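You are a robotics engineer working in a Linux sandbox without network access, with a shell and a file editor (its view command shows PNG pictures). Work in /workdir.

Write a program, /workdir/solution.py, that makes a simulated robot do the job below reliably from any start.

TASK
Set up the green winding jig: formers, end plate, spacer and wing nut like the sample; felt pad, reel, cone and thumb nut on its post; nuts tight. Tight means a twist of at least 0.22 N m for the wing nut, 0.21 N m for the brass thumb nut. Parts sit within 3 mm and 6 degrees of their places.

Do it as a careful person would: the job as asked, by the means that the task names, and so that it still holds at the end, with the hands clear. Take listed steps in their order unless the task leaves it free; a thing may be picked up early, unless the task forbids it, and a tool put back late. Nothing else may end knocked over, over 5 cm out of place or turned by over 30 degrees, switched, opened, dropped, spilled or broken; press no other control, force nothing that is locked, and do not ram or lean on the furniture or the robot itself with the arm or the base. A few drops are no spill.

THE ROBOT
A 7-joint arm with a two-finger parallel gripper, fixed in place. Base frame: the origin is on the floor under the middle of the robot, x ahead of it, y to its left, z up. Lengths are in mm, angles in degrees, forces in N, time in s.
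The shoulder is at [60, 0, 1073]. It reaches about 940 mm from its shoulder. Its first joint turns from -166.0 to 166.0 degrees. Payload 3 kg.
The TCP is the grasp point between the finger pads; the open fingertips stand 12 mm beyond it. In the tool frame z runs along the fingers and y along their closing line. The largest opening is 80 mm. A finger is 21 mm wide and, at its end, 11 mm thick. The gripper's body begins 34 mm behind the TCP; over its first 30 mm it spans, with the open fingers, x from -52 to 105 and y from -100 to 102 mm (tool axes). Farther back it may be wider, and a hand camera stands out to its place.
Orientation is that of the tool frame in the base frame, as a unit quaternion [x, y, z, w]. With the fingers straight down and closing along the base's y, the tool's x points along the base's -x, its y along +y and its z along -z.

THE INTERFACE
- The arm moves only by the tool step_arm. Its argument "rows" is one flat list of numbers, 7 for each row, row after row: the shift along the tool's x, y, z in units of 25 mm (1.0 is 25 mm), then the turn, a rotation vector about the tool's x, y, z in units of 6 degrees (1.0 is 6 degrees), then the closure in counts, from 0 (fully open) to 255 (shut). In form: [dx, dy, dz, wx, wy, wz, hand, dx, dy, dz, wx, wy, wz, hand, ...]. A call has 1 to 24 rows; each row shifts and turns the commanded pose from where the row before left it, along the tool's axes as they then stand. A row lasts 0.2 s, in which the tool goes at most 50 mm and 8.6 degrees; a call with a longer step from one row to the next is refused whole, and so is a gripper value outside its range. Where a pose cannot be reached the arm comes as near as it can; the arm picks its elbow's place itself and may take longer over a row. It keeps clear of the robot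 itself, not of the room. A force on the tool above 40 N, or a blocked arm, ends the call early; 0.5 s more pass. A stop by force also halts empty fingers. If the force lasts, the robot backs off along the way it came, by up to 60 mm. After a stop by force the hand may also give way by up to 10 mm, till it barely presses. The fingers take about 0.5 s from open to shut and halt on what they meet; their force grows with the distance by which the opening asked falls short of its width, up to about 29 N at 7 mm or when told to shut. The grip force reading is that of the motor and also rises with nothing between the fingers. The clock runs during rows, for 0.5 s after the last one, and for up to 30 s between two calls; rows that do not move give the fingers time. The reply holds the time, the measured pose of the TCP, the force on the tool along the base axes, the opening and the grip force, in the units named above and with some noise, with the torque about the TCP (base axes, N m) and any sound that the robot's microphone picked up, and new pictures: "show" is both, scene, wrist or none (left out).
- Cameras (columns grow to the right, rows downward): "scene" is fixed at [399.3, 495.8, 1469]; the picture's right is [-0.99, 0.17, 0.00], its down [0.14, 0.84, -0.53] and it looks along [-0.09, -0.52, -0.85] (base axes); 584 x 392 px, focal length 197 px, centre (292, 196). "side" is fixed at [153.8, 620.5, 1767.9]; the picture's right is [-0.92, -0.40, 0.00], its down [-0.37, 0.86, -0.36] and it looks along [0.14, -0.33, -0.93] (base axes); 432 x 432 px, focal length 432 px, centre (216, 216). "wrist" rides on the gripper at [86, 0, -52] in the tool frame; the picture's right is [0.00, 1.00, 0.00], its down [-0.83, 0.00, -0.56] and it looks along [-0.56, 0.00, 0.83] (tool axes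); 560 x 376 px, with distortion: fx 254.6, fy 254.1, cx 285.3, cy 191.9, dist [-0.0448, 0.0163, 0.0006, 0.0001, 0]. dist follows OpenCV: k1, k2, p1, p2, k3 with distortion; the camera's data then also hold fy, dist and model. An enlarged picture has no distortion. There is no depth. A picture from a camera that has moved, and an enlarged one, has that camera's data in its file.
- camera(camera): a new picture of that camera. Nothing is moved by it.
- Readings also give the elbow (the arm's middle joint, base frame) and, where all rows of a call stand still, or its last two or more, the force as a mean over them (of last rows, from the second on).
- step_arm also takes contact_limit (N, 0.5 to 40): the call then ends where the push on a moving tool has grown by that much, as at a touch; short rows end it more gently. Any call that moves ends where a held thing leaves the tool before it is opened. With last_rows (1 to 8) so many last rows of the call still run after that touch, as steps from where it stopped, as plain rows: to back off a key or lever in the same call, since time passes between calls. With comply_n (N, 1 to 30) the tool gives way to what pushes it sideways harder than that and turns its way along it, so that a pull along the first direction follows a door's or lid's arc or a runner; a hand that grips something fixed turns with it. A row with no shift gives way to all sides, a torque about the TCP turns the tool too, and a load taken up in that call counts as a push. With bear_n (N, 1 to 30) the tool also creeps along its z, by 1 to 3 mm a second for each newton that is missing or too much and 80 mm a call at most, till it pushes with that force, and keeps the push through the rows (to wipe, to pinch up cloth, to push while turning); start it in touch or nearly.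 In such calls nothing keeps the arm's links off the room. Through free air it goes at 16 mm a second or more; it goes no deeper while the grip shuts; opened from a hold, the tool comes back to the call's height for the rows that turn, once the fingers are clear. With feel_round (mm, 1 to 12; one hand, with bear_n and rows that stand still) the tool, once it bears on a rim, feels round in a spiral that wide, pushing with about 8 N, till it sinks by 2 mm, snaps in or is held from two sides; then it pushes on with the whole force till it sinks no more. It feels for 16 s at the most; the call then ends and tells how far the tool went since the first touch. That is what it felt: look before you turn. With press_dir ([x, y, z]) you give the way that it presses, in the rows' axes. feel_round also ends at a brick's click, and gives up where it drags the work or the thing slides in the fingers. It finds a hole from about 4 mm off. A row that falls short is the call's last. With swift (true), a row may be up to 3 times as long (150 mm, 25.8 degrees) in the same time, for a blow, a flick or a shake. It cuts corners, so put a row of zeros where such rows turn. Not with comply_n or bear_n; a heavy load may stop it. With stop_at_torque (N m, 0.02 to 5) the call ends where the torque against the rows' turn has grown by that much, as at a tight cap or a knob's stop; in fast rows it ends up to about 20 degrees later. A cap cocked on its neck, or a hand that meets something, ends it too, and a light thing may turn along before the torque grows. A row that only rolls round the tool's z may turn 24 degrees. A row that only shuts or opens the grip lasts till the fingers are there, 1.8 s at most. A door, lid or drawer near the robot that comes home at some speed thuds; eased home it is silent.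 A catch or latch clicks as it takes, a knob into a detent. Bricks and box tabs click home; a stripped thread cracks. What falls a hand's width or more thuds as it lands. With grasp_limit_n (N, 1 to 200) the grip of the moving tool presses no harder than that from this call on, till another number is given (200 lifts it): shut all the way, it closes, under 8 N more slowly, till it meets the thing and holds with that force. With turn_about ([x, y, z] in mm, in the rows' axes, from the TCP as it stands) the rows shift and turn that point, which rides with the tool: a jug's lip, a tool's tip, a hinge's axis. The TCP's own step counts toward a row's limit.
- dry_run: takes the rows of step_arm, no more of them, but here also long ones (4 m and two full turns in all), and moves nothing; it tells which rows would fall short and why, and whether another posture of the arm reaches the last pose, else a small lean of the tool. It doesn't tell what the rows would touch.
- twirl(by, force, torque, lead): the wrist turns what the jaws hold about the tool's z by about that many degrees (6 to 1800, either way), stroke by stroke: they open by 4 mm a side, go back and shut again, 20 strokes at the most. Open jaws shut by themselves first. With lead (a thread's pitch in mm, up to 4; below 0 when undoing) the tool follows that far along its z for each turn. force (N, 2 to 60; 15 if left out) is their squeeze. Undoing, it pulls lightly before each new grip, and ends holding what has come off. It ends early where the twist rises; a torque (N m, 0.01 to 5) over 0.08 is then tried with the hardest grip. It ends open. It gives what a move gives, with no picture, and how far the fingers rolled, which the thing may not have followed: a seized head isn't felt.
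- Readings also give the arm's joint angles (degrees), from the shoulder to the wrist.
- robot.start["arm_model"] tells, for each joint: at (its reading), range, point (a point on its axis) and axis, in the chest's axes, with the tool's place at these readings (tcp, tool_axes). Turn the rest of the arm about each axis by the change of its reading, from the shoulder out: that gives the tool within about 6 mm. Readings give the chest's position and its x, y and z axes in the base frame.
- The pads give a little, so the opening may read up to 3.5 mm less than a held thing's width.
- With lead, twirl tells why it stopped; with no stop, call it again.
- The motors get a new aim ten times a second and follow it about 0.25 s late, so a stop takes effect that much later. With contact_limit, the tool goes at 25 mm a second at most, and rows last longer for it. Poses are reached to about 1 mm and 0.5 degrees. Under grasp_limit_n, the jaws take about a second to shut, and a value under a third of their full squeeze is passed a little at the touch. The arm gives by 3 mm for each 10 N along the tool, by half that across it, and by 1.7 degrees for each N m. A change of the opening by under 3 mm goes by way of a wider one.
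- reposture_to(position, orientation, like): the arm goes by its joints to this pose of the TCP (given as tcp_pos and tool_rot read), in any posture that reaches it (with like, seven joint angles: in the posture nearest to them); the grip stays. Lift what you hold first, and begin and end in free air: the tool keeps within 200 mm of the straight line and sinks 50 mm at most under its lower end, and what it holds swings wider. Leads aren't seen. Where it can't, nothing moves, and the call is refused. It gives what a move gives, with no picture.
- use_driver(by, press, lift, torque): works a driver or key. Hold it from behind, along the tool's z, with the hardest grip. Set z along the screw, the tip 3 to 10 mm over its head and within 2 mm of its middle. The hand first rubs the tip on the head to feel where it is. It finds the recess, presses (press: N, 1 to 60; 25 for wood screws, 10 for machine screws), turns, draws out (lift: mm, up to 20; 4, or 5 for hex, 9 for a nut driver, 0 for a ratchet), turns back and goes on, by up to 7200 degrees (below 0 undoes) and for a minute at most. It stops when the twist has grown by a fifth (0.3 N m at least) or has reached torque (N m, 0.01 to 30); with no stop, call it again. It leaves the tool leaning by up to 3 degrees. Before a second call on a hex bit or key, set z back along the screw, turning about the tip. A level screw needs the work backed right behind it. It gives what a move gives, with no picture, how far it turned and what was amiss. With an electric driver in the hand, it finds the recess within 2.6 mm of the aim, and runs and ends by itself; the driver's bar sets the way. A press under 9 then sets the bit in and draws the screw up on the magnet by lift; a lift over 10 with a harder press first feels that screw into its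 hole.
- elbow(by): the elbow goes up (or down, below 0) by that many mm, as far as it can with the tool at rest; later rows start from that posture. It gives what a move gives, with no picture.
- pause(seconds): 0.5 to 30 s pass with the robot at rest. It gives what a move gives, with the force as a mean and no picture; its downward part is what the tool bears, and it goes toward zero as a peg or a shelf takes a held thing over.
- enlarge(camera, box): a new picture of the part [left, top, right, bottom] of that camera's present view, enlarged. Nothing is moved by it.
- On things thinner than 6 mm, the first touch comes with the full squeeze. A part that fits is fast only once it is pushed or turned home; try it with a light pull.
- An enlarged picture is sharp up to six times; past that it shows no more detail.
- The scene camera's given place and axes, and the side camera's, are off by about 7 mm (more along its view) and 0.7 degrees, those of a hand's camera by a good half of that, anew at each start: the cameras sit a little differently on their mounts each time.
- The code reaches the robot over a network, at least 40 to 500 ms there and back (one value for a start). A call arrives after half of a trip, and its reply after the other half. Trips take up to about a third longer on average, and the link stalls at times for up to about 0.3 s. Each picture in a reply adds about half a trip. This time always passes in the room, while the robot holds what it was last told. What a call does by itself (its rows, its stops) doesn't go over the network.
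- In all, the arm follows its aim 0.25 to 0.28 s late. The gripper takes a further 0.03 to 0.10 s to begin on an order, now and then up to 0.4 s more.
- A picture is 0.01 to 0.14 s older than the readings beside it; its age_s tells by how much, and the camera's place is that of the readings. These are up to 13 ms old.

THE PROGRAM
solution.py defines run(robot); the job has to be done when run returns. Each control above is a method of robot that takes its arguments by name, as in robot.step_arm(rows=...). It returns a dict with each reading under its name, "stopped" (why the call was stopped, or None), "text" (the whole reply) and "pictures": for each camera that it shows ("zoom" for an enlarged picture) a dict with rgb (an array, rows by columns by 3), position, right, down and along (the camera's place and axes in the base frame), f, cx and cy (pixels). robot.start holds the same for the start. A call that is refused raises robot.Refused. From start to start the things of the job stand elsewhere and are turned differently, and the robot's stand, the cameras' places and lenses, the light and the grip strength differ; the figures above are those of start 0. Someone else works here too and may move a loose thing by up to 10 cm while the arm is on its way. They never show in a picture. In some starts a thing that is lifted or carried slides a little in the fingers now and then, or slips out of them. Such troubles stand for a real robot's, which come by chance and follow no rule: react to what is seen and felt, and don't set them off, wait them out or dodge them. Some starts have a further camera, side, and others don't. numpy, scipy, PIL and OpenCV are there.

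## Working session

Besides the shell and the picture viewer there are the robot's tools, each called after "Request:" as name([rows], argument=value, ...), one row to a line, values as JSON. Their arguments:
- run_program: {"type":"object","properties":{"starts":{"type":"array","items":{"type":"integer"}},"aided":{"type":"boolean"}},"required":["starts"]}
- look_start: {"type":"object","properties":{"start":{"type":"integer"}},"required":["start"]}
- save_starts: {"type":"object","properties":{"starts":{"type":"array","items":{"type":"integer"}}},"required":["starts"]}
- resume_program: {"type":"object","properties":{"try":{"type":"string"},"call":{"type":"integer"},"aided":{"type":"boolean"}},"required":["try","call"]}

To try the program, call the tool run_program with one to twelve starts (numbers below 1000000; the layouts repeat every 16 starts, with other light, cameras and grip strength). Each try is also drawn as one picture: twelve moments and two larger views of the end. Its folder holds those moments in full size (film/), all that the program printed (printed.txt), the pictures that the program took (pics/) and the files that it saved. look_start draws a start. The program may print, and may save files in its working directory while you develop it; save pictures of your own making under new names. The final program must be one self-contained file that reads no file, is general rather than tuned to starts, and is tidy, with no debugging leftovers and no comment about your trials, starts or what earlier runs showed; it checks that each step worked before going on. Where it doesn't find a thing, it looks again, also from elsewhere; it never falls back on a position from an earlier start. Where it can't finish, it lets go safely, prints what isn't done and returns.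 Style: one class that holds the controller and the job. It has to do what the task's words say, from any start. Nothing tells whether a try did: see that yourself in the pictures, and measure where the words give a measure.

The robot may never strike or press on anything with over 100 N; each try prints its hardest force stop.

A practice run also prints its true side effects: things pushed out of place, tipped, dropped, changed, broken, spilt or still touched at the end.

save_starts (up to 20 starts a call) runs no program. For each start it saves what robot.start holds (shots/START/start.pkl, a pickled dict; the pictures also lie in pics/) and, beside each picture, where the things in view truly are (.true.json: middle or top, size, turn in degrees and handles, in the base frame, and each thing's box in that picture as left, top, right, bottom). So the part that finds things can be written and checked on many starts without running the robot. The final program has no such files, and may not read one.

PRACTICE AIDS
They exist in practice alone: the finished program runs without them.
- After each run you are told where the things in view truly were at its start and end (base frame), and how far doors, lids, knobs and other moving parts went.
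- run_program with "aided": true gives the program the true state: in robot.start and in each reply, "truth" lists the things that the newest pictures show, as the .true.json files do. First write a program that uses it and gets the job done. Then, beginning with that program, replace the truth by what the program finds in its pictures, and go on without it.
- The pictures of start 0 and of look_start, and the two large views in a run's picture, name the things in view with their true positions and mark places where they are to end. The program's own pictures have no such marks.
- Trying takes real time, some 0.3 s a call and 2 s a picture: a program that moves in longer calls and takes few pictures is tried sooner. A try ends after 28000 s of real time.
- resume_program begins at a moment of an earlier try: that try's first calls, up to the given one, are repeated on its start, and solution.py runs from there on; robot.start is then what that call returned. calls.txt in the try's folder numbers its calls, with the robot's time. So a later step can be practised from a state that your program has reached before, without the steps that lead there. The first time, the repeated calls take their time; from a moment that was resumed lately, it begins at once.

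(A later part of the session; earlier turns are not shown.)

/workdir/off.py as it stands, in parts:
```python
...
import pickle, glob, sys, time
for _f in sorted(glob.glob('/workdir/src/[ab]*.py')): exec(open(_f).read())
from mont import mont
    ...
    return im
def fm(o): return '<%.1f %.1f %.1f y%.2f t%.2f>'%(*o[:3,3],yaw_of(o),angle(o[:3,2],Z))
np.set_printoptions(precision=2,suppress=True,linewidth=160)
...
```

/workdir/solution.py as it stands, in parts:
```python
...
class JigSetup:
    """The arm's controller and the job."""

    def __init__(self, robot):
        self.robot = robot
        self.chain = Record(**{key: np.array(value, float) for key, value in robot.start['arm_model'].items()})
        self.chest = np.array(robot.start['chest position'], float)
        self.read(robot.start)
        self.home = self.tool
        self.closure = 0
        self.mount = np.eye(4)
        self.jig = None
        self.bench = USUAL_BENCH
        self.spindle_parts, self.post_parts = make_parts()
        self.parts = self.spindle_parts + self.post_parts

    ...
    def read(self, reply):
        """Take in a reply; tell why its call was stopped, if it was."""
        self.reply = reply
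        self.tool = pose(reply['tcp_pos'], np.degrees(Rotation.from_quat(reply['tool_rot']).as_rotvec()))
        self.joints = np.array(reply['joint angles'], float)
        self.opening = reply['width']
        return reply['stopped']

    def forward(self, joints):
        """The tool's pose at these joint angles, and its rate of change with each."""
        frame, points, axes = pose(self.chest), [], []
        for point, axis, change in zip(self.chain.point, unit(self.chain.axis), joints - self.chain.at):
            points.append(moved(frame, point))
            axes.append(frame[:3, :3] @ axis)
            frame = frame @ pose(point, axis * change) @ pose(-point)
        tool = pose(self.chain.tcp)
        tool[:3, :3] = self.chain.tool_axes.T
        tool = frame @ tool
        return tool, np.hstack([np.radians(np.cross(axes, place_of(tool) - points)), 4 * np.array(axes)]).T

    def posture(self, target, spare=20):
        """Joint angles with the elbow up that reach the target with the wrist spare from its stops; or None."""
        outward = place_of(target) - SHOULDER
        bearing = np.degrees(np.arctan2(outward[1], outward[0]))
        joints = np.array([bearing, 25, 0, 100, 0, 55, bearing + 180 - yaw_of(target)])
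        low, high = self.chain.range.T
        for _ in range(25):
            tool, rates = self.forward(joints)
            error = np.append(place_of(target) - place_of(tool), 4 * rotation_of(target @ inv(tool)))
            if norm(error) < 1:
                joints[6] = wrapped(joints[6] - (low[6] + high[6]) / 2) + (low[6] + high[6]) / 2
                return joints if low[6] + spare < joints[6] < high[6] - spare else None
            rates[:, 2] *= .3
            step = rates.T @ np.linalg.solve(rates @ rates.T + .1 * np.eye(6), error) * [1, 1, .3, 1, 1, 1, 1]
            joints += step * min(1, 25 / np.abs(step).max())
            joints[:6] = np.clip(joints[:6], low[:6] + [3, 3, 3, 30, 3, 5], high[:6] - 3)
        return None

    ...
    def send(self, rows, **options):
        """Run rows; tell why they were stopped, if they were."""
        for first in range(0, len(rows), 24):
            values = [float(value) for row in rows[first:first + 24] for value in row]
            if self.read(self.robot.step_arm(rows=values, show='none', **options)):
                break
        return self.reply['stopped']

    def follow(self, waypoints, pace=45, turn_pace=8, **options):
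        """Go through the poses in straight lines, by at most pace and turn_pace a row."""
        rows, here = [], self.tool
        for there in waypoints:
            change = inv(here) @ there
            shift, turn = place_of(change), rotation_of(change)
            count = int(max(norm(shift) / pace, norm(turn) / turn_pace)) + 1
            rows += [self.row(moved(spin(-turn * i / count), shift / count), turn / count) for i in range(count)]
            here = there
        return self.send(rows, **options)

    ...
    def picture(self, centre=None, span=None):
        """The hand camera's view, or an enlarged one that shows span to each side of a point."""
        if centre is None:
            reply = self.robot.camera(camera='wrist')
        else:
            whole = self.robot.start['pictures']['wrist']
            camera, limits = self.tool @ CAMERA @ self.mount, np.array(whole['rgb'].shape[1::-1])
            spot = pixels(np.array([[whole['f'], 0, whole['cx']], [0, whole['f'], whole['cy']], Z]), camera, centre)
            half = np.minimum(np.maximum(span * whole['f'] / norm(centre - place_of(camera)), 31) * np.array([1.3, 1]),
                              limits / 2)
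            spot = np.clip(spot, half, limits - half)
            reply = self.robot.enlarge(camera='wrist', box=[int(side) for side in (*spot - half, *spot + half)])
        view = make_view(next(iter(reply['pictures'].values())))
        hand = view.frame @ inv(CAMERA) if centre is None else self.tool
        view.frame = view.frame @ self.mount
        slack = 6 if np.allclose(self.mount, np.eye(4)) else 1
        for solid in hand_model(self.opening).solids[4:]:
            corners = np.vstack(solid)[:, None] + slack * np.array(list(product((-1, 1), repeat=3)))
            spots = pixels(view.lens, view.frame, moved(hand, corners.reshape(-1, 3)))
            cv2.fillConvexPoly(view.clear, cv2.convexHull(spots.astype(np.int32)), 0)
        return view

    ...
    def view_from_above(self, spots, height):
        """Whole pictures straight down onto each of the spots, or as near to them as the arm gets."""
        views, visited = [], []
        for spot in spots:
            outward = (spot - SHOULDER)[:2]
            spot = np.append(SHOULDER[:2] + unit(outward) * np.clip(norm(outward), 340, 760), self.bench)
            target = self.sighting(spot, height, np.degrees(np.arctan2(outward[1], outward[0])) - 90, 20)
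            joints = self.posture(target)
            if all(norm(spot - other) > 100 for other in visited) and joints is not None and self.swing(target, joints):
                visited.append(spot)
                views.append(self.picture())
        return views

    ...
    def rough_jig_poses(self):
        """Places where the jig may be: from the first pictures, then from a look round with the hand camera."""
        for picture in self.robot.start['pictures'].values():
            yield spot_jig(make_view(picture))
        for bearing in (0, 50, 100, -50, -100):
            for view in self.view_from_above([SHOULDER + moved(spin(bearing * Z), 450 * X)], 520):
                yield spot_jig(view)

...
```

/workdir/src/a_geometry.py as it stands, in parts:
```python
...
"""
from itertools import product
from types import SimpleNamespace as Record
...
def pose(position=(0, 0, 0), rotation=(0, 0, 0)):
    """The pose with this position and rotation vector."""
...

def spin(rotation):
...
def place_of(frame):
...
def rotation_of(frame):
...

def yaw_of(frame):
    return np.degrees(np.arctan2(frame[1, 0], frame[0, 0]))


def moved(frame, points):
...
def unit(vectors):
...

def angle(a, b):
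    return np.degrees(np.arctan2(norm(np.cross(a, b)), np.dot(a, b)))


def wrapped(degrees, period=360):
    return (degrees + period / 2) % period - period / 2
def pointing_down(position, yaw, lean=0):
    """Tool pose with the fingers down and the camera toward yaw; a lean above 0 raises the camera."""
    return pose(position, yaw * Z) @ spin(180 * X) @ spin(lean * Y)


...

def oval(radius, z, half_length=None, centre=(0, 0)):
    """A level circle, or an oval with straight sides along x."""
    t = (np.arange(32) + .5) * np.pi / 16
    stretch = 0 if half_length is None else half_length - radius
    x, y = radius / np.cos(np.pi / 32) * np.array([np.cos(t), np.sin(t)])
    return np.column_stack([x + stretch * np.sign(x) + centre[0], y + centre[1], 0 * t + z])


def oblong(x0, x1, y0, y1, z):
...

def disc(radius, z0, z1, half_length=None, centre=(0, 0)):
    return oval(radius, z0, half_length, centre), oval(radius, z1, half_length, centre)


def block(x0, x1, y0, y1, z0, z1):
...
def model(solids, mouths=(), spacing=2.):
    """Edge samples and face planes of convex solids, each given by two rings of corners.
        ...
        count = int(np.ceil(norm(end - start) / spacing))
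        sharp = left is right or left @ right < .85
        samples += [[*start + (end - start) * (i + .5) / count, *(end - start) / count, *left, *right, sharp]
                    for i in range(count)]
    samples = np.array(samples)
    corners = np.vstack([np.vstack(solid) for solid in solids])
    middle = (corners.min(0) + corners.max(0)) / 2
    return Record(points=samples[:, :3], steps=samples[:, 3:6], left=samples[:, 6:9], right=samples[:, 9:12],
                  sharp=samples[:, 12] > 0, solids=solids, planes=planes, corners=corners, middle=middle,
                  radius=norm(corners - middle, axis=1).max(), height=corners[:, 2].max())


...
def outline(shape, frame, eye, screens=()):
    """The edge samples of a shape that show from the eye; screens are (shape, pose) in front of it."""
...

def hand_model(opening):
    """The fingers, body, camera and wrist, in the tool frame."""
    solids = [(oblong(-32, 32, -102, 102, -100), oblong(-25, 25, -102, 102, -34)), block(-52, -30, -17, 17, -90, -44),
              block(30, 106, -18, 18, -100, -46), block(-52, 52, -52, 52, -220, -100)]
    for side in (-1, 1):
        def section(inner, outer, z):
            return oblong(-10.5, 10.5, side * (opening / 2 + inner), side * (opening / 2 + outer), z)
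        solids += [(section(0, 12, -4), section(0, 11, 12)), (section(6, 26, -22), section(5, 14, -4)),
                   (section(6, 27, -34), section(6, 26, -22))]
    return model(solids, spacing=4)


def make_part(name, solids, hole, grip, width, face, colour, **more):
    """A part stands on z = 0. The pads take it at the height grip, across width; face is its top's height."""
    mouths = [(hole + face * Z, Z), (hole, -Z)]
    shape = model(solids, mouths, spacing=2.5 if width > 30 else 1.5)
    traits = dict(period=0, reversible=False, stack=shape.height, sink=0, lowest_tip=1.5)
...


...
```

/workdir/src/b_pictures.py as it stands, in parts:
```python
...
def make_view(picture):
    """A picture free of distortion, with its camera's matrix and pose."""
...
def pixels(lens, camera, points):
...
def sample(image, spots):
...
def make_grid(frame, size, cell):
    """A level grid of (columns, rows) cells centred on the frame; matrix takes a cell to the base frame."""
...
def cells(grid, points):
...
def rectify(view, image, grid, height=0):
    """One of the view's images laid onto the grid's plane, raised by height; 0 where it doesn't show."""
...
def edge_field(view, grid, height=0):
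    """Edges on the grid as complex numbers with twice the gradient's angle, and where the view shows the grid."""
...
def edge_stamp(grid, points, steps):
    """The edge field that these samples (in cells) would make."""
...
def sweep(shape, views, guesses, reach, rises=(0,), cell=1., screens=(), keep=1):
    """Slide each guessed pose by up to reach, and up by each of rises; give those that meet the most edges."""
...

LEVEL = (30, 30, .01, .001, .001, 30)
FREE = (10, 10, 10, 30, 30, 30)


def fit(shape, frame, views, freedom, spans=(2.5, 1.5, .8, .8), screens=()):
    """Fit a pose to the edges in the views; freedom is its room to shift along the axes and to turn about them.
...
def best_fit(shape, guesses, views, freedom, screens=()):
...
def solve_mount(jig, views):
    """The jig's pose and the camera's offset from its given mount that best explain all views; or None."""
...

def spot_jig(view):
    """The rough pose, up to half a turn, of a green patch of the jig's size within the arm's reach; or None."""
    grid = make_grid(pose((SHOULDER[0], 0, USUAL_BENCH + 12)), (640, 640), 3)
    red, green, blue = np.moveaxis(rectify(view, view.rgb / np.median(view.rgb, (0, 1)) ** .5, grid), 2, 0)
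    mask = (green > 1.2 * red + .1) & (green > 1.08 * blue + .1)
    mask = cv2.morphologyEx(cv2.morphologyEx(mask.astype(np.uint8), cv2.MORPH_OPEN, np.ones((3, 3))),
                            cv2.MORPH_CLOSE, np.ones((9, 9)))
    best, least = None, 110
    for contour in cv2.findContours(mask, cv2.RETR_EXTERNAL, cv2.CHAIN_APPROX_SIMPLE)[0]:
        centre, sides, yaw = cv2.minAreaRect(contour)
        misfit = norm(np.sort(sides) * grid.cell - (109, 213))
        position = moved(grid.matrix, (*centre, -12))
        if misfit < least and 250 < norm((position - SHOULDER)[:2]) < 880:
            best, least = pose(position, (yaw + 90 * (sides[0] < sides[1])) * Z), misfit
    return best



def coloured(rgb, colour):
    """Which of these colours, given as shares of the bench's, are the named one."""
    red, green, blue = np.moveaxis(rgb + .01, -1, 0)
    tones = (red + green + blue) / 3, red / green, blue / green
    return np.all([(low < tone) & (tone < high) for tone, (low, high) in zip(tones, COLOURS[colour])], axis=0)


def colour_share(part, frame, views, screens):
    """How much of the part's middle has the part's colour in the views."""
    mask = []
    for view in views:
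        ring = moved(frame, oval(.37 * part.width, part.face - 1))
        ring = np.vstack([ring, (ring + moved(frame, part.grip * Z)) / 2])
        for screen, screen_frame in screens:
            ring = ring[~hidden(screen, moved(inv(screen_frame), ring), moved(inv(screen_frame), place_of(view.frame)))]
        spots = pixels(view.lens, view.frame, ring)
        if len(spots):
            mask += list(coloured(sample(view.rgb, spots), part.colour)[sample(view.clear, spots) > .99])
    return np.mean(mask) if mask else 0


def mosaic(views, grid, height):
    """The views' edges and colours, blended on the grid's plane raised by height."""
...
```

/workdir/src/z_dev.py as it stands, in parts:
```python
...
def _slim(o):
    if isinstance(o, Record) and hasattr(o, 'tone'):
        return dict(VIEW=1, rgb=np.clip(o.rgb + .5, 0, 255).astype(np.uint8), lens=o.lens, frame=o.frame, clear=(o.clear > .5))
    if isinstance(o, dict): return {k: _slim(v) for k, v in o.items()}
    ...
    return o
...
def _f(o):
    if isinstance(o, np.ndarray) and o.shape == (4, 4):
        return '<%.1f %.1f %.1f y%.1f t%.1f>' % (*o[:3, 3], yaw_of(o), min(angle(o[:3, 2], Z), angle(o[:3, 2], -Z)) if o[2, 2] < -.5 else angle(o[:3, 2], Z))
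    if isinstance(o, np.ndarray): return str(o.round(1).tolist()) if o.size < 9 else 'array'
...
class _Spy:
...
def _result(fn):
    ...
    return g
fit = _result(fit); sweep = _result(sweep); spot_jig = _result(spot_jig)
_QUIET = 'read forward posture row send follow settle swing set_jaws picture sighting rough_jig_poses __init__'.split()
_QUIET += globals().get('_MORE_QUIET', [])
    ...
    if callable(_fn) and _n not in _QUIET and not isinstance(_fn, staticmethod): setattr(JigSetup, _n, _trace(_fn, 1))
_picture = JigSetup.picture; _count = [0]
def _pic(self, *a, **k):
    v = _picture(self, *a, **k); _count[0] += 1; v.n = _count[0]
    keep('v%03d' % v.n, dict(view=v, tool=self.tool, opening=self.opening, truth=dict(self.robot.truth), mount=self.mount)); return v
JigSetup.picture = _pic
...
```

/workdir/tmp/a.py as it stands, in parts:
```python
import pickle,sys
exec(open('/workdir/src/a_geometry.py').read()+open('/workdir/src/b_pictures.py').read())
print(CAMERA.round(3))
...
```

```bash
cd /workdir && cat arm.py | cut -c1-200; sed -n '/^def run/,$p' runs/015_start29/solution.py | cut -c1-220; sed -n '/^def run/,$p' runs/016_start29/solution.py | cut -c1-220
```

```text
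from devlib import *
class Arm:
    def __init__(s,robot):
        s.r=robot; s.log=open('log.txt','w'); s.take(robot.start); s.ap,s.aR=s.p.copy(),s.R.copy()
        s.hand=255 if robot.start['finger_force']>3 else int(round((80-robot.start['width'])/80*255)); s.hand=max(0,s.hand)
    def P(s,*a): print(*a,file=s.log,flush=True)
    def take(s,r):
        s.last=r; s.p=np.array(r['tcp_pos'],float); s.R=Rot.from_quat(r['tool_rot']).as_matrix(); return r
    def sync(s): s.ap,s.aR=s.p.copy(),s.R.copy()
    def rep(s,tag):
        r=s.last; s.P(tag,'p',s.p.tolist(),'yaw %.1f'%np.degrees(np.arctan2(s.R[1,0],s.R[0,0])),'F',r['ft_force'],'T',r['torque'],'w',r['width'],r['finger_force'],'t',r['clock'],'j7',r['joint angles']
    def path(s,poses,still=0,**k):
        rows=[];p0,R0=s.ap,s.aR
        for p,R in poses:
            rows.append([*(R0.T@(p-p0)/25),*(np.degrees(Rot.from_matrix(R0.T@R).as_rotvec())/6),s.hand]); p0,R0=p,R
        rows+=[[0]*6+[s.hand]]*still
        for i in range(0,len(rows),24):
            r=s.take(s.r.step_arm(rows=[float(v) for q in rows[i:i+24] for v in q],show='none',**k))
            if r['stopped']:
                d=p0-s.ap; L=np.linalg.norm(d)
                if "row's line" in r['stopped'] and L>0: s.ap=s.ap+d*((s.p-s.ap)@d)/L**2
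                else: s.sync()
                return r
        s.ap,s.aR=p0,R0
        if 'bear_n' in k or 'comply_n' in k: s.sync()
        return r
    def go(s,p,R=None,step=40,turn=8,rv=None,**k):
        p=np.array(p,float); R=s.aR if R is None else R
        if rv is None: rv=Rot.from_matrix(R@s.aR.T).as_rotvec()
        n=max(1,int(np.ceil(max(np.linalg.norm(p-s.ap)/step,np.degrees(np.linalg.norm(rv))/turn))))
        return s.path([(s.ap+(p-s.ap)*i/n,Rot.from_rotvec(rv*i/n).as_matrix()@s.aR) for i in range(1,n+1)],**k)
    def yawto(s,p,yaw,period=360,**k):
        cur=np.degrees(np.arctan2(s.aR[1,0],s.aR[0,0])); j7=s.last['joint angles'][6]
        daz=np.degrees(np.arctan2(p[1],p[0]-60)-np.arctan2(s.p[1],s.p[0]-60))
        c=[yaw-cur+period*i for i in range(-6,7)]; dy=min(c,key=lambda d:abs(j7+daz-d+45))
        s.go(p,rv=np.array([0,0,np.radians(dy)]),**k); s.go(p,down(cur+dy)); return cur+dy
    def grip(s,w,**k):
        s.hand=int(np.clip(round((80-w)/80*255),0,255)); return s.path([],still=1,**k)
    def shot(s,name,t,half):
        c=s.r.camera(camera='wrist')['pictures']['wrist']
        u,v=project(c,t)[0]; h=half*c['f']/np.linalg.norm(np.array(t)-c['position'])
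        z=s.r.enlarge(camera='wrist',box=[int(max(0,u-h)),int(max(0,v-h*.67)),int(min(560,u+h)),int(min(376,v+h*.67))])['pictures']['zoom']
        pickle.dump(dict(full=c,zoom=z,p=s.p,R=s.R),open(name+'.pkl','wb'))
    def descend(s,xy,z,lim=4,step=3):
        """stepwise with lateral correction"""
        while s.p[2]>z+.5:
            e=np.append(np.array(xy)-s.p[:2],0)
            r=s.go(s.ap+e*.7+[0,0,-min(step,s.p[2]-z)],step=1,contact_limit=lim); s.rep('   d %s'%np.round(s.p[:2]-xy,2))
            if r['stopped']: return False
        return True
PARTS={'largest former':(598.63,107.51,38.9,56,15),'large former':(428.69,237.4,193.65,48,15),'small former':(664.47,29.55,32.7,40,15),'smallest former':(565.6,217.16,40,32,15),'end plate':(447.33,420
J=Rot.from_euler('z',135,degrees=True).as_matrix(); SP=(np.array([301.74,391.29,0])+J@[49.44,0.05,0])[:2]; PO=(np.array([301.74,391.29,0])+J@[-70.47,0.03,0])[:2]
def pick(a,n,tcp):
    x,y,yaw,w,h=PARTS[n]
    a.go([*a.ap[:2],960]); a.yawto([x,y,960],yaw,180); a.grip(min(80,w+14))
    a.go([x,y,760+tcp+25]); a.descend([x,y],760+tcp,step=13); a.grip(0); a.rep('grip '+n); dz=a.p[2]-760
    a.shot(n+'_table',a.p-[0,0,tcp-h],max(w*.9,25))
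    a.go(a.ap+[0,0,20],step=10); a.go([x,y,960]); a.rep('lift'); return dz
def run(robot):
    a=Arm(robot); a.rep('start')
    for step in (2.5,8):
      for T in (.25,.3,.35,.4,.5,.6):
        a.grip(38); a.go([*PO,857.5],down(15)); a.grip(0)
        r=roll(a,57,step=step,stop_at_torque=T); a.rep('step %s T %s'%(step,T)); tr(a)
    a.grip(40)
def run(robot):
    a=Arm(robot); a.rep('start')
    a.grip(38); a.go([*PO,857.5],down(15)); a.go(a.ap+np.append(PO-a.p[:2],0)); a.grip(0)
    for i in range(55):
        roll(a,2.5); a.rep('%s'%tr(a))
    a.grip(40)
```

```bash
cd /workdir && rm src/d_tmp.py && python3 - <<'E'
s=open('src/a_geometry.py').read()
a=s.index("def make_part(")
s=s[:a]+'''def skin(solids, spacing):
    """Points all over the faces of six-sided solids."""
    points = []
    for low, high in solids:
        edges = low[1] - low[0], low[3] - low[0], high[0] - low[0]
        shares = np.array(list(product(*[np.linspace(0, 1, int(norm(edge) / spacing) + 2) for edge in edges])))
        u, v, w = shares[(shares % 1 == 0).any(1)].T[..., None]
        a, b, c, d = low[:, None] + w * (high - low)[:, None]
        points.append((1 - v) * (a + u * (b - a)) + v * (d + u * (c - d)))
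    return np.vstack(points)


def fingers(opening):
    """The solids of the fingers, in the tool frame."""
    def section(side, inner, outer, z):
        return oblong(-10.5, 10.5, side * (opening / 2 + inner), side * (opening / 2 + outer), z)
    links = [((0, 12, -4), (0, 11, 12)), ((6, 26, -22), (5, 14, -4)), ((6, 27, -34), (6, 26, -22))]
    return [(section(side, *back), section(side, *front)) for side in (-1, 1) for back, front in links]


@lru_cache
def finger_skin(opening):
    return skin(fingers(opening), 3.5)


def make_part(name, solids, hole, colour, width, grip, **more):
    """A part stands on z = 0; the pads take it across its width at the height grip.

    face is the height of the top round its hole, period the turn after which it looks the same (0 if round),
    sink how far it dips into the part below, tip_height the lowest that the fingertips may reach beside it,
    turns and slides the ways to take it, and stroke and twist, for a nut, how far and how hard to turn it.
    """
    traits = dict(face=solids[-1][1][0, 2], period=0, reversible=False, sink=0, tip_height=1.5,
                  turns=range(0, 360, 15), slides=(0, -6, 6), stroke=0, twist=0)
    part = Record(name=name, colour=colour, width=width, grip=grip, frame=None, last_place=None, mounted=False,
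                  failed_grasps=[], **{**traits, **more})
    part.shape = model(solids, [(hole + part.face * Z, Z), (hole, -Z)], spacing=2.5 if width > 30 else 1.5)
    return part


def make_stacks():
    """The parts for the spindle, as on the sample, and those for the post, each from the bottom up."""
    slot = oblong(-8.35, 8.35, -4.35, 4.35, 0)
    oblong_grips = dict(period=180, slides=(0, -14, 14),
                        turns=[side + skew for side in (0, 180) for skew in range(-24, 25, 12)])
    wing = np.array([[5.3, 0, 8.5], [13.5, 0, 17.5], [17.6, 0, 16.3], [18.4, 0, 11], [11.5, 0, 3.5], [8, 0, 2.5]])
    wings = [(wing * [side, 1, 1] - 1.7 * Y, wing * [side, 1, 1] + 1.7 * Y) for side in (-1, 1)]
    sizes = {'largest': (38, 58), 'large': (34, 53), 'small': (30, 48), 'smallest': (26, 43)}
    spindle = [
        *[make_part(f'{size} former', [disc(radius, 0, 2, length), disc(radius - 10, 2, 15, length - 10)], slot,
                    'wood', 2 * radius - 20, 9.5, tip_height=4, **oblong_grips)
          for size, (radius, length) in sizes.items()],
        make_part('end plate', [disc(23, 0, 10, 40)], slot, 'brown', 46, 5, reversible=True, **oblong_grips),
        make_part('spacer', [disc(11, 0, 16)], oval(5.2, 0), 'grey', 22, 8, reversible=True, tip_height=3),
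        make_part('wing nut', [*wings, disc(7.9, 0, 8.5)], oval(4.7, 0), 'grey', 16, 6, period=180,
                  turns=range(0, 360, 90), stroke=180, twist=.22)]
    post = [
        make_part('felt pad', [disc(22, 0, 8)], oval(4.5, 0), 'red', 44, 4, reversible=True),
        make_part('reel', [disc(27, 0, 2.5), disc(23.7, 2.5, 41.5), disc(27, 41.5, 44)], oval(6.9, 0), 'grey', 54, 42,
                  reversible=True),
        make_part('cone', [(oval(5.25, 0), oval(6.75, 6)), disc(14, 6, 16)], oval(4.9, 0), 'black', 28, 11,
                  sink=6, tip_height=7),
        make_part('thumb nut', [disc(8.5, 0, 5), disc(14.6, 5, 14.3)], oval(4.9, 0), 'brass', 30, 10,
                  tip_height=5.5, stroke=132, twist=.21)]
    for pin, stack in ((SPINDLE, spindle), (POST, post)):
        height = pin.seat
        for part in stack:
            part.pin, part.seat = pin, height - part.sink
            height = part.seat + part.face
    return spindle, post


def attitudes(part, tilts):
    """The ways that the part may lie with these tilts, as poses that put its middle on the origin."""
    return [spin(azimuth * Z) @ spin(tilt * Y) @ spin(turn * Z) @ pose(-part.shape.middle)
            for tilt in tilts if tilt <= 90 or not part.reversible
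            for azimuth in np.linspace(0, 360, max(1, round(20 * np.sin(np.radians(tilt)))), endpoint=False)
            for turn in range(0, part.period or 1, 30 if tilt % 180 else 10)]


def squared(part, frame):
    """The pose made level if it nearly is, with the choices that the part's symmetry leaves made one way."""
    attitude = frame @ spin(180 * X) if part.reversible and frame[2, 2] < 0 else frame
    axis, tilt = attitude[:3, 2], tilt_of(attitude)
    if np.radians(tilt) * part.shape.radius < 2.3:
        attitude = spin(yaw_of(frame) * Z)
    elif not part.period:
        attitude = spin(bearing_of(axis) * Z) @ spin(tilt * Y)
    return pose(moved(frame, part.shape.middle), rotation_of(attitude)) @ pose(-part.shape.middle)


SPINDLE = Record(x=49.5, seat=52, tip=150)
POST = Record(x=-70.5, seat=20, tip=94.5)
JIG = model([block(-106.6, 106.6, -54.4, 54.4, 0, 12), block(-15, 25, -15, 15, 12, 36),
             disc(28, 12, 44.5, x=SPINDLE.x), disc(35.7, 44.5, SPINDLE.seat, x=SPINDLE.x),
             block(SPINDLE.x - 3.75, SPINDLE.x + 3.75, -7.8, 7.8, SPINDLE.seat, 120.3),
             disc(3.8, 120.3, SPINDLE.tip, x=SPINDLE.x),
             disc(23.8, 12, POST.seat, x=POST.x), disc(3.9, POST.seat, POST.tip, x=POST.x),
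             *[disc(5.2, 12, 14, x=x, y=y) for x in (-97.4, 97.4) for y in (-44.9, 44.9)]], spacing=4)
THREAD_PITCH = 1.25
USUAL_BENCH = 760
COLOURS = {  # the ranges of brightness, red over green and blue over green, where the bench has 1
    'wood': ((.35, 2), (1.1, 1.45), (.52, .82)), 'brown': ((.15, 1), (1.28, 2.1), (.66, 1.02)),
    'red': ((.15, 1), (2, 6), (.6, 1.3)), 'brass': ((.12, 2), (.95, 1.45), (.1, .66)),
    'black': ((0, .52), (.84, 1.16), (.84, 1.16)), 'grey': ((.2, 3), (.88, 1.14), (.86, 1.14))}

SHOULDER = np.array([60., 0, 1073])
CAMERA = pose((86, 0, -52), -34.2 * Y) @ spin(90 * Z)
FINGERTIP, PALM = 12, 34
BODY_SKIN = skin([(oblong(-32, 32, -102, 102, -100), oblong(-25, 25, -102, 102, -PALM)),
                  block(-52, -30, -17, 17, -90, -44), block(30, 106, -18, 18, -100, -46),
                  block(-52, 52, -52, 52, -150, -100)], 5.5)
LEAN_LIMITS = (-33, 40)
TRAVEL_HEIGHT = 245
MARGINS = np.array([0, 1.5, 3, 6, 12, 24])


'''
a=s.index("def hand_model"); b=s.index("def skin(")
s=s[:a]+s[b:]
s=s.replace("from itertools import product","from functools import lru_cache\nfrom itertools import product")
s=s.replace('''def oval(radius, z, half_length=None, centre=(0, 0)):''','''def oval(radius, z, half_length=None):''')
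s=s.replace("x + stretch * np.sign(x) + centre[0], y + centre[1], 0 * t + z","x + stretch * np.sign(x), y, 0 * t + z")
s=s.replace('''def disc(radius, z0, z1, half_length=None, centre=(0, 0)):
    return oval(radius, z0, half_length, centre), oval(radius, z1, half_length, centre)''','''def disc(radius, z0, z1, half_length=None, x=0, y=0):
    return tuple(oval(radius, z, half_length) + (x, y, 0) for z in (z0, z1))''')
s=s.replace('''def yaw_of(frame):
    return np.degrees(np.arctan2(frame[1, 0], frame[0, 0]))
''','''def bearing_of(vector):
    return np.degrees(np.arctan2(vector[1], vector[0]))


def yaw_of(frame):
    return bearing_of(frame[:3, 0])


def tilt_of(frame):
    return np.degrees(np.arccos(np.clip(frame[2, 2], -1, 1)))


def lean_of(tool):
    """How far a tool that points down is turned about its closing line; above 0 its camera is raised."""
    return np.degrees(np.arctan2(tool[2, 0], -tool[2, 2]))


def raised(frame, height):
    return pose(height * Z) @ frame
''')
s=s.replace('''def angle(a, b):
    return np.degrees(np.arctan2(norm(np.cross(a, b)), np.dot(a, b)))


''','')
s=s.replace('''    """Tool pose with the fingers down and the camera toward yaw; a lean above 0 raises the camera."""''','''    """The tool's pose with the fingers down and the camera toward yaw."""''')
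s=s.replace(", corners=corners, middle=middle,\n                  radius=norm(corners - middle, axis=1).max(), height=corners[:, 2].max())",", corners=corners, middle=middle,\n                  radius=norm(corners - middle, axis=1).max())")
open('src/a_geometry.py','w').write(s)

s=open('src/b_pictures.py').read()
a=s.index("def spot_jig")
s=s[:a]+'''def spot_jig(view):
    """The rough pose, up to half a turn, of a green patch of the jig's size within the arm's reach; or None."""
    grid = make_grid(pose((SHOULDER[0], 0, USUAL_BENCH + 12)), (640, 640), 3)
    red, green, blue = np.moveaxis(rectify(view, view.rgb / np.median(view.rgb, (0, 1)) ** .5, grid), 2, 0)
    mask = (green > 1.2 * red + .1) & (green > 1.08 * blue + .1)
    mask = cv2.morphologyEx(cv2.morphologyEx(mask.astype(np.uint8), cv2.MORPH_OPEN, np.ones((3, 3))),
                            cv2.MORPH_CLOSE, np.ones((9, 9)))
    best, least = None, 110
    for contour in cv2.findContours(mask, cv2.RETR_EXTERNAL, cv2.CHAIN_APPROX_SIMPLE)[0]:
        centre, sides, yaw = cv2.minAreaRect(contour)
        misfit = norm(np.sort(sides) * grid.cell - (109, 213))
        position = moved(grid.matrix, (*centre, -12))
        if misfit < least and 250 < norm((position - SHOULDER)[:2]) < 880:
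            best, least = pose(position, (yaw + 90 * (sides[0] < sides[1])) * Z), misfit
    return best


def recognise_jig(view):
    """The jig's pose from one view of the hand camera; or None."""
    rough = spot_jig(view)
    if rough is None:
        return None
    guesses = [rough @ spin((half + turn) * Z) for half in (0, 180) for turn in range(-6, 7, 2)]
    found = fit(JIG, sweep(JIG, [view], guesses, 30, cell=2)[0], [view], (30, 30, 30, 3, 3, 30), (5, 3, 2))
    return pose(place_of(found.frame), yaw_of(found.frame) * Z) if found.support > .5 else None


def bench_colour(views, grid):
    shades = np.vstack([rectify(view, view.rgb, grid)[rectify(view, view.clear, grid) > .99][::17] for view in views])
    return np.median(shades[shades.sum(1) > np.median(shades.sum(1))], axis=0)


def coloured(rgb, colour):
    """Which of these colours, given as shares of the bench's, are the named one."""
    red, green, blue = np.moveaxis(rgb + .01, -1, 0)
    tones = (red + green + blue) / 3, red / green, blue / green
    return np.all([(low < tone) & (tone < high) for tone, (low, high) in zip(tones, COLOURS[colour])], axis=0)


def has_colour(part, frame, views):
    """Whether the part, lying so, shows its colour in the views."""
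    marks = moved(frame, np.vstack([oval(.35 * part.width, z) for z in (part.face - 1, part.face - 3)]))
    return max(coloured(sample(view.rgb, pixels(view.lens, view.frame, marks)), part.colour).mean()
               for view in views) > .45


def mosaic(views, grid, height):
    """The views' edges and colours, blended on the grid's plane raised by height."""
    edges, rgb, weights = 0, 0, .02
    rows, columns = np.indices(grid.size[::-1], np.float32)
    for view in views:
        field, shown = edge_field(view, grid, height)
        column, row = map(float, cells(grid, place_of(view.frame)))
        weight = shown / (1 + (((columns - column) ** 2 + (rows - row) ** 2) * (grid.cell / 180) ** 2) ** 2)
        edges, weights = edges + weight * field, weights + weight
        rgb = rgb + weight[..., None] * rectify(view, view.rgb, grid, height)
    return Record(grid=grid, edges=edges / weights, rgb=rgb / weights[..., None])


def likely_places(part, plan):
    """Level poses where a mosaic looks most like the part: in its outline, its colour and as a patch of its size."""
    grid, spectrum = plan.grid, fft.fft2(plan.edges)
    turns, outlines = range(0, part.period or 1, 10), []
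    for turn in turns:
        points, steps = outline(part.shape, spin(turn * Z), 1e4 * Z)
        top = points[:, 2] > part.face - 4
        points, steps = (moved(spin(turn * Z), samples[top])[:, :2] / grid.cell for samples in (points, steps))
        stamp = edge_stamp(grid, points, steps)
        outlines.append(fft.ifft2(spectrum * np.conj(fft.fft2(stamp))).real / norm(steps, axis=1).sum())
    size = max(part.width, part.shape.radius) / grid.cell

    def blurred(layer, share):
        return cv2.GaussianBlur(layer.astype(np.float32), (0, 0), share * size)

    tint = coloured(plan.rgb, part.colour)
    if part.colour == 'grey':
        straight = np.hypot(blurred(plan.edges.real, .75), blurred(plan.edges.imag, .75))
        patch = blurred(np.abs(plan.edges), .3) - blurred(np.abs(plan.edges), 1) - straight
    else:
        patch = blurred(tint, .3) - blurred(tint, 1)
    score = (np.max(outlines, axis=0) + patch) * (.3 + blurred(tint, .3))
    peaks = np.argwhere((score == ndimage.maximum_filter(score, int(1.5 * size))) & (score > .1))
    return [pose(moved(grid.matrix, (column, row, 0)),
                 (yaw_of(grid.matrix) + turns[np.argmax([layer[row, column] for layer in outlines])]) * Z)
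            for row, column in peaks[np.argsort(-score[tuple(peaks.T)])[:25]]]


def cover(image, spots, value):
    """Fill the convex hull of the spots."""
    return cv2.fillConvexPoly(image, cv2.convexHull(np.round(16 * spots).astype(np.int32)), value, shift=4)


def carve(views, grid, things):
    """The heights of whatever else than the known things hides the bench in the views, and where the bench is."""
    levels = np.arange(0, 220, 6)
    seen, free = np.zeros((2, len(levels), *grid.size[::-1]), np.uint8)
    for view in views:
        unknown = np.ones(view.clear.shape, np.uint8)
        for shape, frame in things:
            for solid in shape.solids:
                cover(unknown, pixels(view.lens, view.frame, moved(frame, np.vstack(solid))), 0)
        gap = cv2.distanceTransform(unknown, cv2.DIST_L2, 3)
        rgb = cv2.GaussianBlur(view.rgb, (0, 0), 1) + .02
        brightness = rgb.mean(2)
        neutral = np.ptp(rgb, axis=2) < .11 * brightness
        plain = (gap < 3) | neutral & ((gap < 10) | (brightness > .62 * np.percentile(brightness[neutral], 75)))
        verdict = view.clear * (1 + cv2.morphologyEx(plain.astype(np.uint8), cv2.MORPH_CLOSE, np.ones((3, 3))))
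        for level, height in enumerate(levels):
            layer = rectify(view, verdict, grid, height)
            seen[level] += layer > .99
            free[level] += layer > 1.99
    bare = cv2.morphologyEx((free[0] > .8 * seen[0]).astype(np.uint8), cv2.MORPH_OPEN, np.ones((7, 7)))
    left, top, width, depth = cv2.boundingRect(
        max(cv2.findContours(bare, cv2.RETR_EXTERNAL, cv2.CHAIN_APPROX_SIMPLE)[0], key=cv2.contourArea))
    bench = cv2.rectangle(0 * bare, (left + 2, top + 2), (left + width - 3, top + depth - 3), 1, cv2.FILLED)
    filled = np.logical_and.accumulate((free < 2) & (free <= .3 * seen)).sum(0).astype(np.float32)
    return cv2.morphologyEx(bench * filled * levels[1].item(), cv2.MORPH_OPEN, np.ones((2, 2))), bench


'''
open('src/b_pictures.py','w').write(s)
E
cat > src/c_arm.py <<'E'
class JigSetup:
    """The arm's controller and the job."""

    def __init__(self, robot):
        self.robot = robot
        self.chain = Record(**{key: np.array(value, float) for key, value in robot.start['arm_model'].items()})
        self.chest = np.array(robot.start['chest position'], float)
        self.read(robot.start)
        self.closure = 0
        self.mount, self.white = np.eye(4), np.ones(3, np.float32)
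        self.bench = USUAL_BENCH
        self.jig = self.grid = self.clutter = self.worktop = None
        self.stacks = make_stacks()
        self.parts = [part for stack in self.stacks for part in stack]
        self.held = None

    # ------------------------------------------------------------ the arm

    def read(self, reply):
        """Take in a reply; tell why its call was stopped, if it was."""
        self.reply = reply
        self.tool = pose(reply['tcp_pos'], np.degrees(Rotation.from_quat(reply['tool_rot']).as_rotvec()))
        self.joints = np.array(reply['joint angles'], float)
        self.opening = reply['width']
        return reply['stopped']

    def forward(self, joints):
        """The tool's pose at these joint angles, and its rate of change with each."""
        frame, points, axes = pose(self.chest), [], []
        for point, axis, change in zip(self.chain.point, unit(self.chain.axis), joints - self.chain.at):
            points.append(moved(frame, point))
            axes.append(frame[:3, :3] @ axis)
            frame = frame @ pose(point, axis * change) @ pose(-point)
        tool = pose(self.chain.tcp)
        tool[:3, :3] = self.chain.tool_axes.T
        tool = frame @ tool
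        return tool, np.hstack([np.radians(np.cross(axes, place_of(tool) - points)), 4 * np.array(axes)]).T

    def posture(self, target, spare=15):
        """Joint angles with the elbow up that reach the target with the wrist spare from its stops; or None."""
        bearing = bearing_of(place_of(target) - SHOULDER)
        joints = np.array([bearing, 25, 0, 100, 0, 55, bearing + 180 - yaw_of(target)])
        low, high = self.chain.range.T
        for _ in range(25):
            tool, rates = self.forward(joints)
            error = np.append(place_of(target) - place_of(tool), 4 * rotation_of(target @ inv(tool)))
            if norm(error) < 1:
                joints[6] = wrapped(joints[6] - (low[6] + high[6]) / 2) + (low[6] + high[6]) / 2
                return joints if low[6] + spare < joints[6] < high[6] - spare else None
            rates[:, 2] *= .3
            step = rates.T @ np.linalg.solve(rates @ rates.T + .1 * np.eye(6), error) * [1, 1, .3, 1, 1, 1, 1]
            joints += step * min(1, 25 / np.abs(step).max())
            joints[:6] = np.clip(joints[:6], low[:6] + [3, 3, 3, 30, 3, 5], high[:6] - 3)
        return None

    def overhead(self, target):
        """The pose at travel height above the target."""
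        return raised(target, max(0, self.bench + TRAVEL_HEIGHT - target[2, 3]))

    def reaches(self, target):
        return self.posture(target) is not None and self.posture(self.overhead(target)) is not None

    def row(self, shift=(0, 0, 0), turn=(0, 0, 0)):
        return [*np.divide(shift, 25), *np.divide(turn, 6), self.closure]

    def send(self, rows, **options):
        """Run rows; tell why they were stopped, if they were."""
        for first in range(0, len(rows), 24):
            values = [float(value) for row in rows[first:first + 24] for value in row]
            if self.read(self.robot.step_arm(rows=values, show='none', **options)):
                break
        return self.reply['stopped']

    def follow(self, waypoints, pace=45, turn_pace=8, **options):
        """Go through the poses in straight lines, by at most pace and turn_pace a row."""
        rows, here = [], self.tool
        for there in waypoints:
            change = inv(here) @ there
            shift, turn = place_of(change), rotation_of(change)
            count = int(max(norm(shift) / pace, norm(turn) / turn_pace)) + 1
            rows += [self.row(moved(spin(-turn * i / count), shift / count), turn / count) for i in range(count)]
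            here = there
        return self.send(rows, **options)

    def settle(self, target, tolerance=.5):
        """Go to a near target through free air and take out what is left of the way; tell if that went through."""
        for _ in range(4):
            change = inv(self.tool) @ target
            if norm(place_of(change)) < tolerance and norm(rotation_of(change)) < tolerance:
                break
            if self.follow([target], pace=20, turn_pace=4):
                return False
        return True

    def lower(self, target):
        """Go down to the target or to a touch; tell how far above the target that is."""
        self.follow([target], pace=5, contact_limit=4)
        return self.tool[2, 3] - target[2, 3]

    def rise(self):
        if self.tool[2, 3] < self.bench + TRAVEL_HEIGHT - 15:
            self.follow([raised(self.tool, 8), self.overhead(self.tool)])

    def swing(self, target):
        """Rise and go above the target by the joints, which also puts the elbow up; tell if that went through."""
        target = self.overhead(target)
        joints = self.posture(target, spare=8)
        if joints is None:
            return False
        self.rise()
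        try:
            return not self.read(self.robot.reposture_to(
                position=place_of(target).tolist(), orientation=Rotation.from_matrix(target[:3, :3]).as_quat().tolist(),
                like=joints.tolist()))
        except self.robot.Refused:
            return False

    def set_jaws(self, opening):
        self.closure = int(np.clip(round((80 - opening) / 80 * 255), 0, 255))
        self.send([self.row()])

    # ------------------------------------------------------------ taking pictures

    def picture(self, centre=None, span=None):
        """The hand camera's view, or an enlarged one that shows span to each side of a point."""
        if centre is None:
            reply = self.robot.camera(camera='wrist')
        else:
            whole = self.robot.start['pictures']['wrist']
            camera, limits = self.tool @ CAMERA @ self.mount, np.array(whole['rgb'].shape[1::-1])
            spot = pixels(np.array([[whole['f'], 0, whole['cx']], [0, whole['f'], whole['cy']], Z]), camera, centre)
            half = max(span * whole['f'] / norm(centre - place_of(camera)), 31) * np.array([1.3, 1])
            half = np.minimum(half, limits / 2)
            spot = np.clip(spot, half, limits - half)
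            reply = self.robot.enlarge(camera='wrist', box=[int(side) for side in (*spot - half, *spot + half)])
        view = self.corrected(make_view(next(iter(reply['pictures'].values()))))
        slack = (6 if self.clutter is None else 1) * np.array(list(product((-1, 1), repeat=3)))
        for solid in fingers(self.opening):
            corners = (np.vstack(solid)[:, None] + slack).reshape(-1, 3)
            cover(view.clear, pixels(view.lens, view.frame, moved(self.tool, corners)), 0)
        return view

    def corrected(self, view):
        """The view with the camera's measured mount, and its colours as shares of the bench's."""
        view.frame, view.rgb = view.frame @ self.mount, view.rgb / self.white
        return view

    def sight(self, point, distance, turn, lean):
        """Bring the camera to this distance from the point, turned from the way outward; tell if it got there."""
        tool = pointing_down((0, 0, 0), bearing_of(point - SHOULDER) + turn, lean)
        return self.swing(pose(point - moved(tool, place_of(CAMERA) + distance * moved(spin(-20 * Y), Z))) @ tool)

    def view_from_above(self, spots, height=330):
        """Whole pictures straight down onto each of the spots, or as near to them as the arm gets."""
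        views, visited = [], []
        self.set_jaws(80)
        for spot in spots:
            outward = (spot - SHOULDER)[:2]
            spot = np.append(SHOULDER[:2] + unit(outward) * np.clip(norm(outward), 340, 770), self.bench)
            if all(norm(spot - other) > 80 for other in visited) and self.sight(spot, height, -90, 20):
                visited.append(spot)
                views.append(self.picture())
        return views

    def view_round(self, point, span, stations, count):
        """Up to count enlarged pictures of the point, from those stations (turn, lean) that the arm gets to."""
        views = []
        for turn, lean in stations:
            if len(views) < count and self.sight(point, 300, turn, lean):
                views.append(self.picture(point, span))
        return views

    def survey(self):
        """Pictures of all the bench round the jig."""
        return self.view_from_above([moved(self.jig, (x, y, 0)) for i, x in enumerate(np.linspace(280, -600, 6))
                                     for y in (130, -50, -230)[::(-1) ** i]])

E
cat > src/d_find.py <<'E'
    # ------------------------------------------------------------ finding things

    def rough_jig_poses(self):
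        """Places where the jig may be: from the first pictures, then from a look round with the hand camera."""
        home = self.tool
        for picture in self.robot.start['pictures'].values():
            yield spot_jig(make_view(picture))
        for bearing in (45, 85, 0, -45, -85):
            if self.swing(pose(SHOULDER, bearing * Z) @ pose(-SHOULDER) @ home):
                yield recognise_jig(self.picture())

    def find_jig(self):
        """Find the jig, and measure the camera's mount on it; give the pictures of the bench, or None."""
        for rough in self.rough_jig_poses():
            above = [] if rough is None else self.view_from_above([place_of(rough)], 380)
            self.jig = recognise_jig(above[0]) if above else None
            if self.jig is None:
                continue
            stations = [(-90, -15), (-5, 0), (-5, 45), (-180, 0), (100, -10), (100, 45)]
            around = self.view_round(moved(self.jig, 50 * Z), 115, stations, len(stations))
            views = above + self.survey()
            solved = solve_mount(self.jig, around + views)
            if solved:
                self.jig, self.mount = solved
                self.bench = self.jig[2, 3]
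                self.grid = make_grid(self.jig @ pose((-160, -110, 0)), (800, 420), 1.5)
                self.white = bench_colour(views, self.grid)
                self.clutter = np.zeros(self.grid.size[::-1], np.float32)
                return [self.corrected(view) for view in views]
        return None

    def map_bench(self, views):
        """Find the parts in the pictures, and the heights of the other things on the bench."""
        self.search(self.parts, views, self.grid)
        coarse = make_grid(self.jig @ pose((-160, -110, 0)), (400, 210), 3)
        self.clutter, self.worktop = (cv2.resize(layer, self.grid.size, interpolation=cv2.INTER_NEAREST)
                                      for layer in carve(views, coarse, self.things()))

    def things(self, without=None, near=None):
        """The shape and pose of the jig and of each part whose place is known."""
        things = [(JIG, self.jig)] + [(part.shape, part.frame) for part in self.parts
                                      if part is not without and part.frame is not None]
        return [(shape, frame) for shape, frame in things
                if near is None or norm((place_of(frame) - near)[:2]) < shape.radius + 110]

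    def is_vacant(self, place):
        """Whether a place is within reach, and no known part has its middle there."""
        return norm((place - SHOULDER)[:2]) < 920 and all(
            norm((place_of(frame) - place)[:2]) > 12 for shape, frame in self.things() if shape is not JIG)

    def search(self, parts, views, grid):
        """Find the parts in the views, with a closer look at those that don't plainly lie flat on the bench."""
        plans, leads = {}, []
        for part in parts:
            height = min((9, 15, 44), key=lambda level: abs(level - part.face))
            if height not in plans:
                plans[height] = mosaic(views, grid, height)
            places = [guess for guess in likely_places(part, plans[height]) if self.is_vacant(place_of(guess))][:6]
            for guess in places:
                nearest = sorted(views, key=lambda view: norm((place_of(view.frame) - place_of(guess))[:2]))[:3]
                found = fit(part.shape, guess, nearest, LEVEL, screens=self.things(near=place_of(guess)))
                if found.support > .72 and has_colour(part, found.frame, nearest):
                    part.frame = squared(part, found.frame)
                    break
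            else:
                leads += [(rank, part, place_of(guess)) for rank, guess in enumerate(places)]
        for _, part, place in sorted(leads, key=lambda lead: lead[0]):
            if part.frame is None and self.is_vacant(place):
                self.examine(part, place)

    def examine(self, part, place, reach=16):
        """Look closely from three sides for the part, lying in any way near the place or a little above it."""
        middle, radius = place + part.shape.middle, part.shape.radius
        stations = [(-90, 45), (-90, -8), (0, 40), (0, 25), (-170, 0), (90, 20), (-90, 20), (-135, 10), (-45, 10)]
        views = self.view_round(middle + 6 * Z, radius + reach + 12, stations, 3)
        if len(views) < 2:
            return False
        screens, fits = self.things(part, near=place), []
        for tilts in ((0, 180), range(18, 180, 18)):
            guesses = sweep(part.shape, views, [pose(middle) @ attitude for attitude in attitudes(part, tilts)],
                            reach, np.arange(-4, 30, 2.), cell=max(radius / 25, .9), keep=6)
            fits += [fit(part.shape, guess, views, FREE, screens=screens) for guess in guesses]
            best = max(fits, key=lambda found: found.evidence)
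            if best.support > .75:
                break
        supports = sorted(fit(part.shape, best.frame, [view], FIXED, (.8,), screens).support for view in views)
        if supports[-2] > .55 and has_colour(part, best.frame, views):
            part.frame = squared(part, best.frame)
            lowest = moved(part.frame, part.shape.corners)[:, 2].min() - self.bench
            part.frame = raised(part.frame, -lowest * (lowest < 2))
        return part.frame is not None

    def lose(self, part, place):
        part.frame, part.last_place = None, place

    def find(self, part):
        """Look for a part round where it was last, on top of the stacks, and then all over the bench."""
        if part.last_place is not None:
            spot = np.append(part.last_place[:2], self.bench)
            views = self.view_from_above([spot + moved(spin(turn * Z), 90 * X) for turn in range(0, 360, 90)])
            if views:
                self.search([part], views, make_grid(pose(spot), (240, 240), 1.5))
            for stack in self.stacks:
                top = place_of(self.seat_of(next((other for other in stack if not other.mounted), stack[-1])))
                for height in (0, 32):
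                    if part.frame is None and norm((top - spot)[:2]) < 70:
                        self.examine(part, top + height * Z, reach=34)
        if part.frame is None:
            self.search([part], self.survey(), self.grid)
        return part.frame is not None

    # ------------------------------------------------------------ room for the hand

    def seat_of(self, part, yaw=90):
        """The part's pose when it is mounted."""
        return self.jig @ pose((part.pin.x, 0, part.seat), yaw * Z)

    def relief(self, things):
        """The heights of the clutter and of these things over the bench."""
        heights = self.clutter
        for shape, frame in things:
            for solid in shape.solids:
                corners = moved(frame, np.vstack(solid))
                layer = cover(np.zeros_like(heights), cells(self.grid, corners), corners[:, 2].max() - self.bench)
                heights = np.maximum(heights, layer)
        return heights

    def hills(self, heights):
        """For each cell and each of the margins, the height that keeps that margin from the relief."""
        heights = np.where(heights > 0, heights + np.float32(self.bench), np.float32(0))
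        sizes = 2 * np.round(MARGINS / self.grid.cell).astype(int) + 1
        return np.dstack([cv2.dilate(heights, cv2.getStructuringElement(cv2.MORPH_ELLIPSE, (size, size)))
                          for size in sizes]) + MARGINS.astype(np.float32)

    def shortfall(self, hills, points):
        """For each of the margins, how far the points would have to rise to keep it."""
        columns, rows = np.clip(np.round(cells(self.grid, points)).astype(int), 0, np.subtract(self.grid.size, 1)).T
        return (hills[rows, columns] - points[:, 2:]).max(0)

    def crowding(self, hills, tool, opening):
        """A cost for how near the fingers and the hand's body come to things: 0 if far, over 25 if into them."""
        cost = 0
        for points, wish in ((finger_skin(round(opening)), 1), (BODY_SKIN, 2)):
            shortfall = self.shortfall(hills, moved(tool, points))
            kept = MARGINS[shortfall < 0] / wish
            cost += 12 / (kept.max() + 1) - 12 / (MARGINS[-1] / wish + 1) if len(kept) else 25 + shortfall[0] / 5
        return cost

    def hover_over(self, hills, tool, opening):
        """The pose above the tool's from which the way down has to be felt."""
        points = moved(tool, np.vstack([finger_skin(round(opening)), BODY_SKIN]))
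        return raised(tool, max(40, self.shortfall(hills, points)[-2]))

    def grasps(self, part):
        """The ways to take the part where it lies, each with a cost for its drawbacks."""
        level = tilt_of(part.frame) < 1
        floor = part.frame[2, 3] + part.tip_height if level else self.bench + 1.5
        for turn in part.turns:
            skew = wrapped(turn, 90) if part.period else 0
            aligned = part.frame @ pointing_down((0, 0, 0), turn)
            if abs(aligned[2, 1]) > .3:
                continue
            for lean, slide in product((0, 10, -10, 20, -20, 30, *LEAN_LIMITS), part.slides):
                pitch = wrapped(lean - lean_of(aligned))
                tool = part.frame @ pointing_down(part.grip * Z, turn, pitch) @ pose((slide, 0, -4 * (not level)))
                tips = moved(tool, oblong(-10.5, 10.5, -part.width / 2 - 15, part.width / 2 + 15, FINGERTIP))
                tool = raised(tool, max(0, floor - tips[:, 2].min()))
                inside = moved(inv(tool) @ part.frame, part.shape.points)
                inside = inside[(np.abs(inside[:, 0]) < 11) & (inside[:, 2] < FINGERTIP)]
                if len(inside) < 10:
                    continue
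                hold = inv(tool) @ part.frame @ spin(skew * Z)
                cost = (abs(slide) / 8 + abs(skew) / 8 + abs(lean) / 40 + abs(pitch) / 40
                        + abs(pitch - np.clip(pitch, *LEAN_LIMITS)) / 8 + 4 * (not self.is_mountable(part, hold)))
                cost += 20 * sum(norm(place_of(change)) < 20 and norm(rotation_of(change)) < 20
                                 for change in (inv(tool) @ failed for failed in part.failed_grasps))
                span = 2 * np.abs(inside[:, 1]).max()
                for gap, extra in ((7, 0), (3.5, 1.5)):
                    yield Record(tool=tool, hold=hold, span=span, opening=min(span + 2 * gap, 80), cost=cost + extra)

    def plan_grasp(self, part, hills):
        """The best way to take the part that the arm can reach; or None."""
        best = None
        for grasp in sorted(self.grasps(part), key=lambda grasp: grasp.cost):
            if best and grasp.cost >= best.cost:
                break
            grasp.cost += self.crowding(hills, grasp.tool, grasp.opening)
            if (not best or grasp.cost < best.cost) and self.reaches(grasp.tool):
                best = grasp
        return best

    @staticmethod
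    def is_mountable(part, hold):
        """Whether a part with this pose in the tool frame can go onto its pin as it is held."""
        tool = inv(hold)
        aslant, aside = 180 - tilt_of(tool), norm(place_of(tool)[:2])
        deep = tool[2, 3] - FINGERTIP < part.tip_height - 2.5
        if part.stroke:
            crosswise = part.period and abs(wrapped(yaw_of(tool), 180)) > 25
            return aslant < 6 and aside < 3 and not (deep or crosswise)
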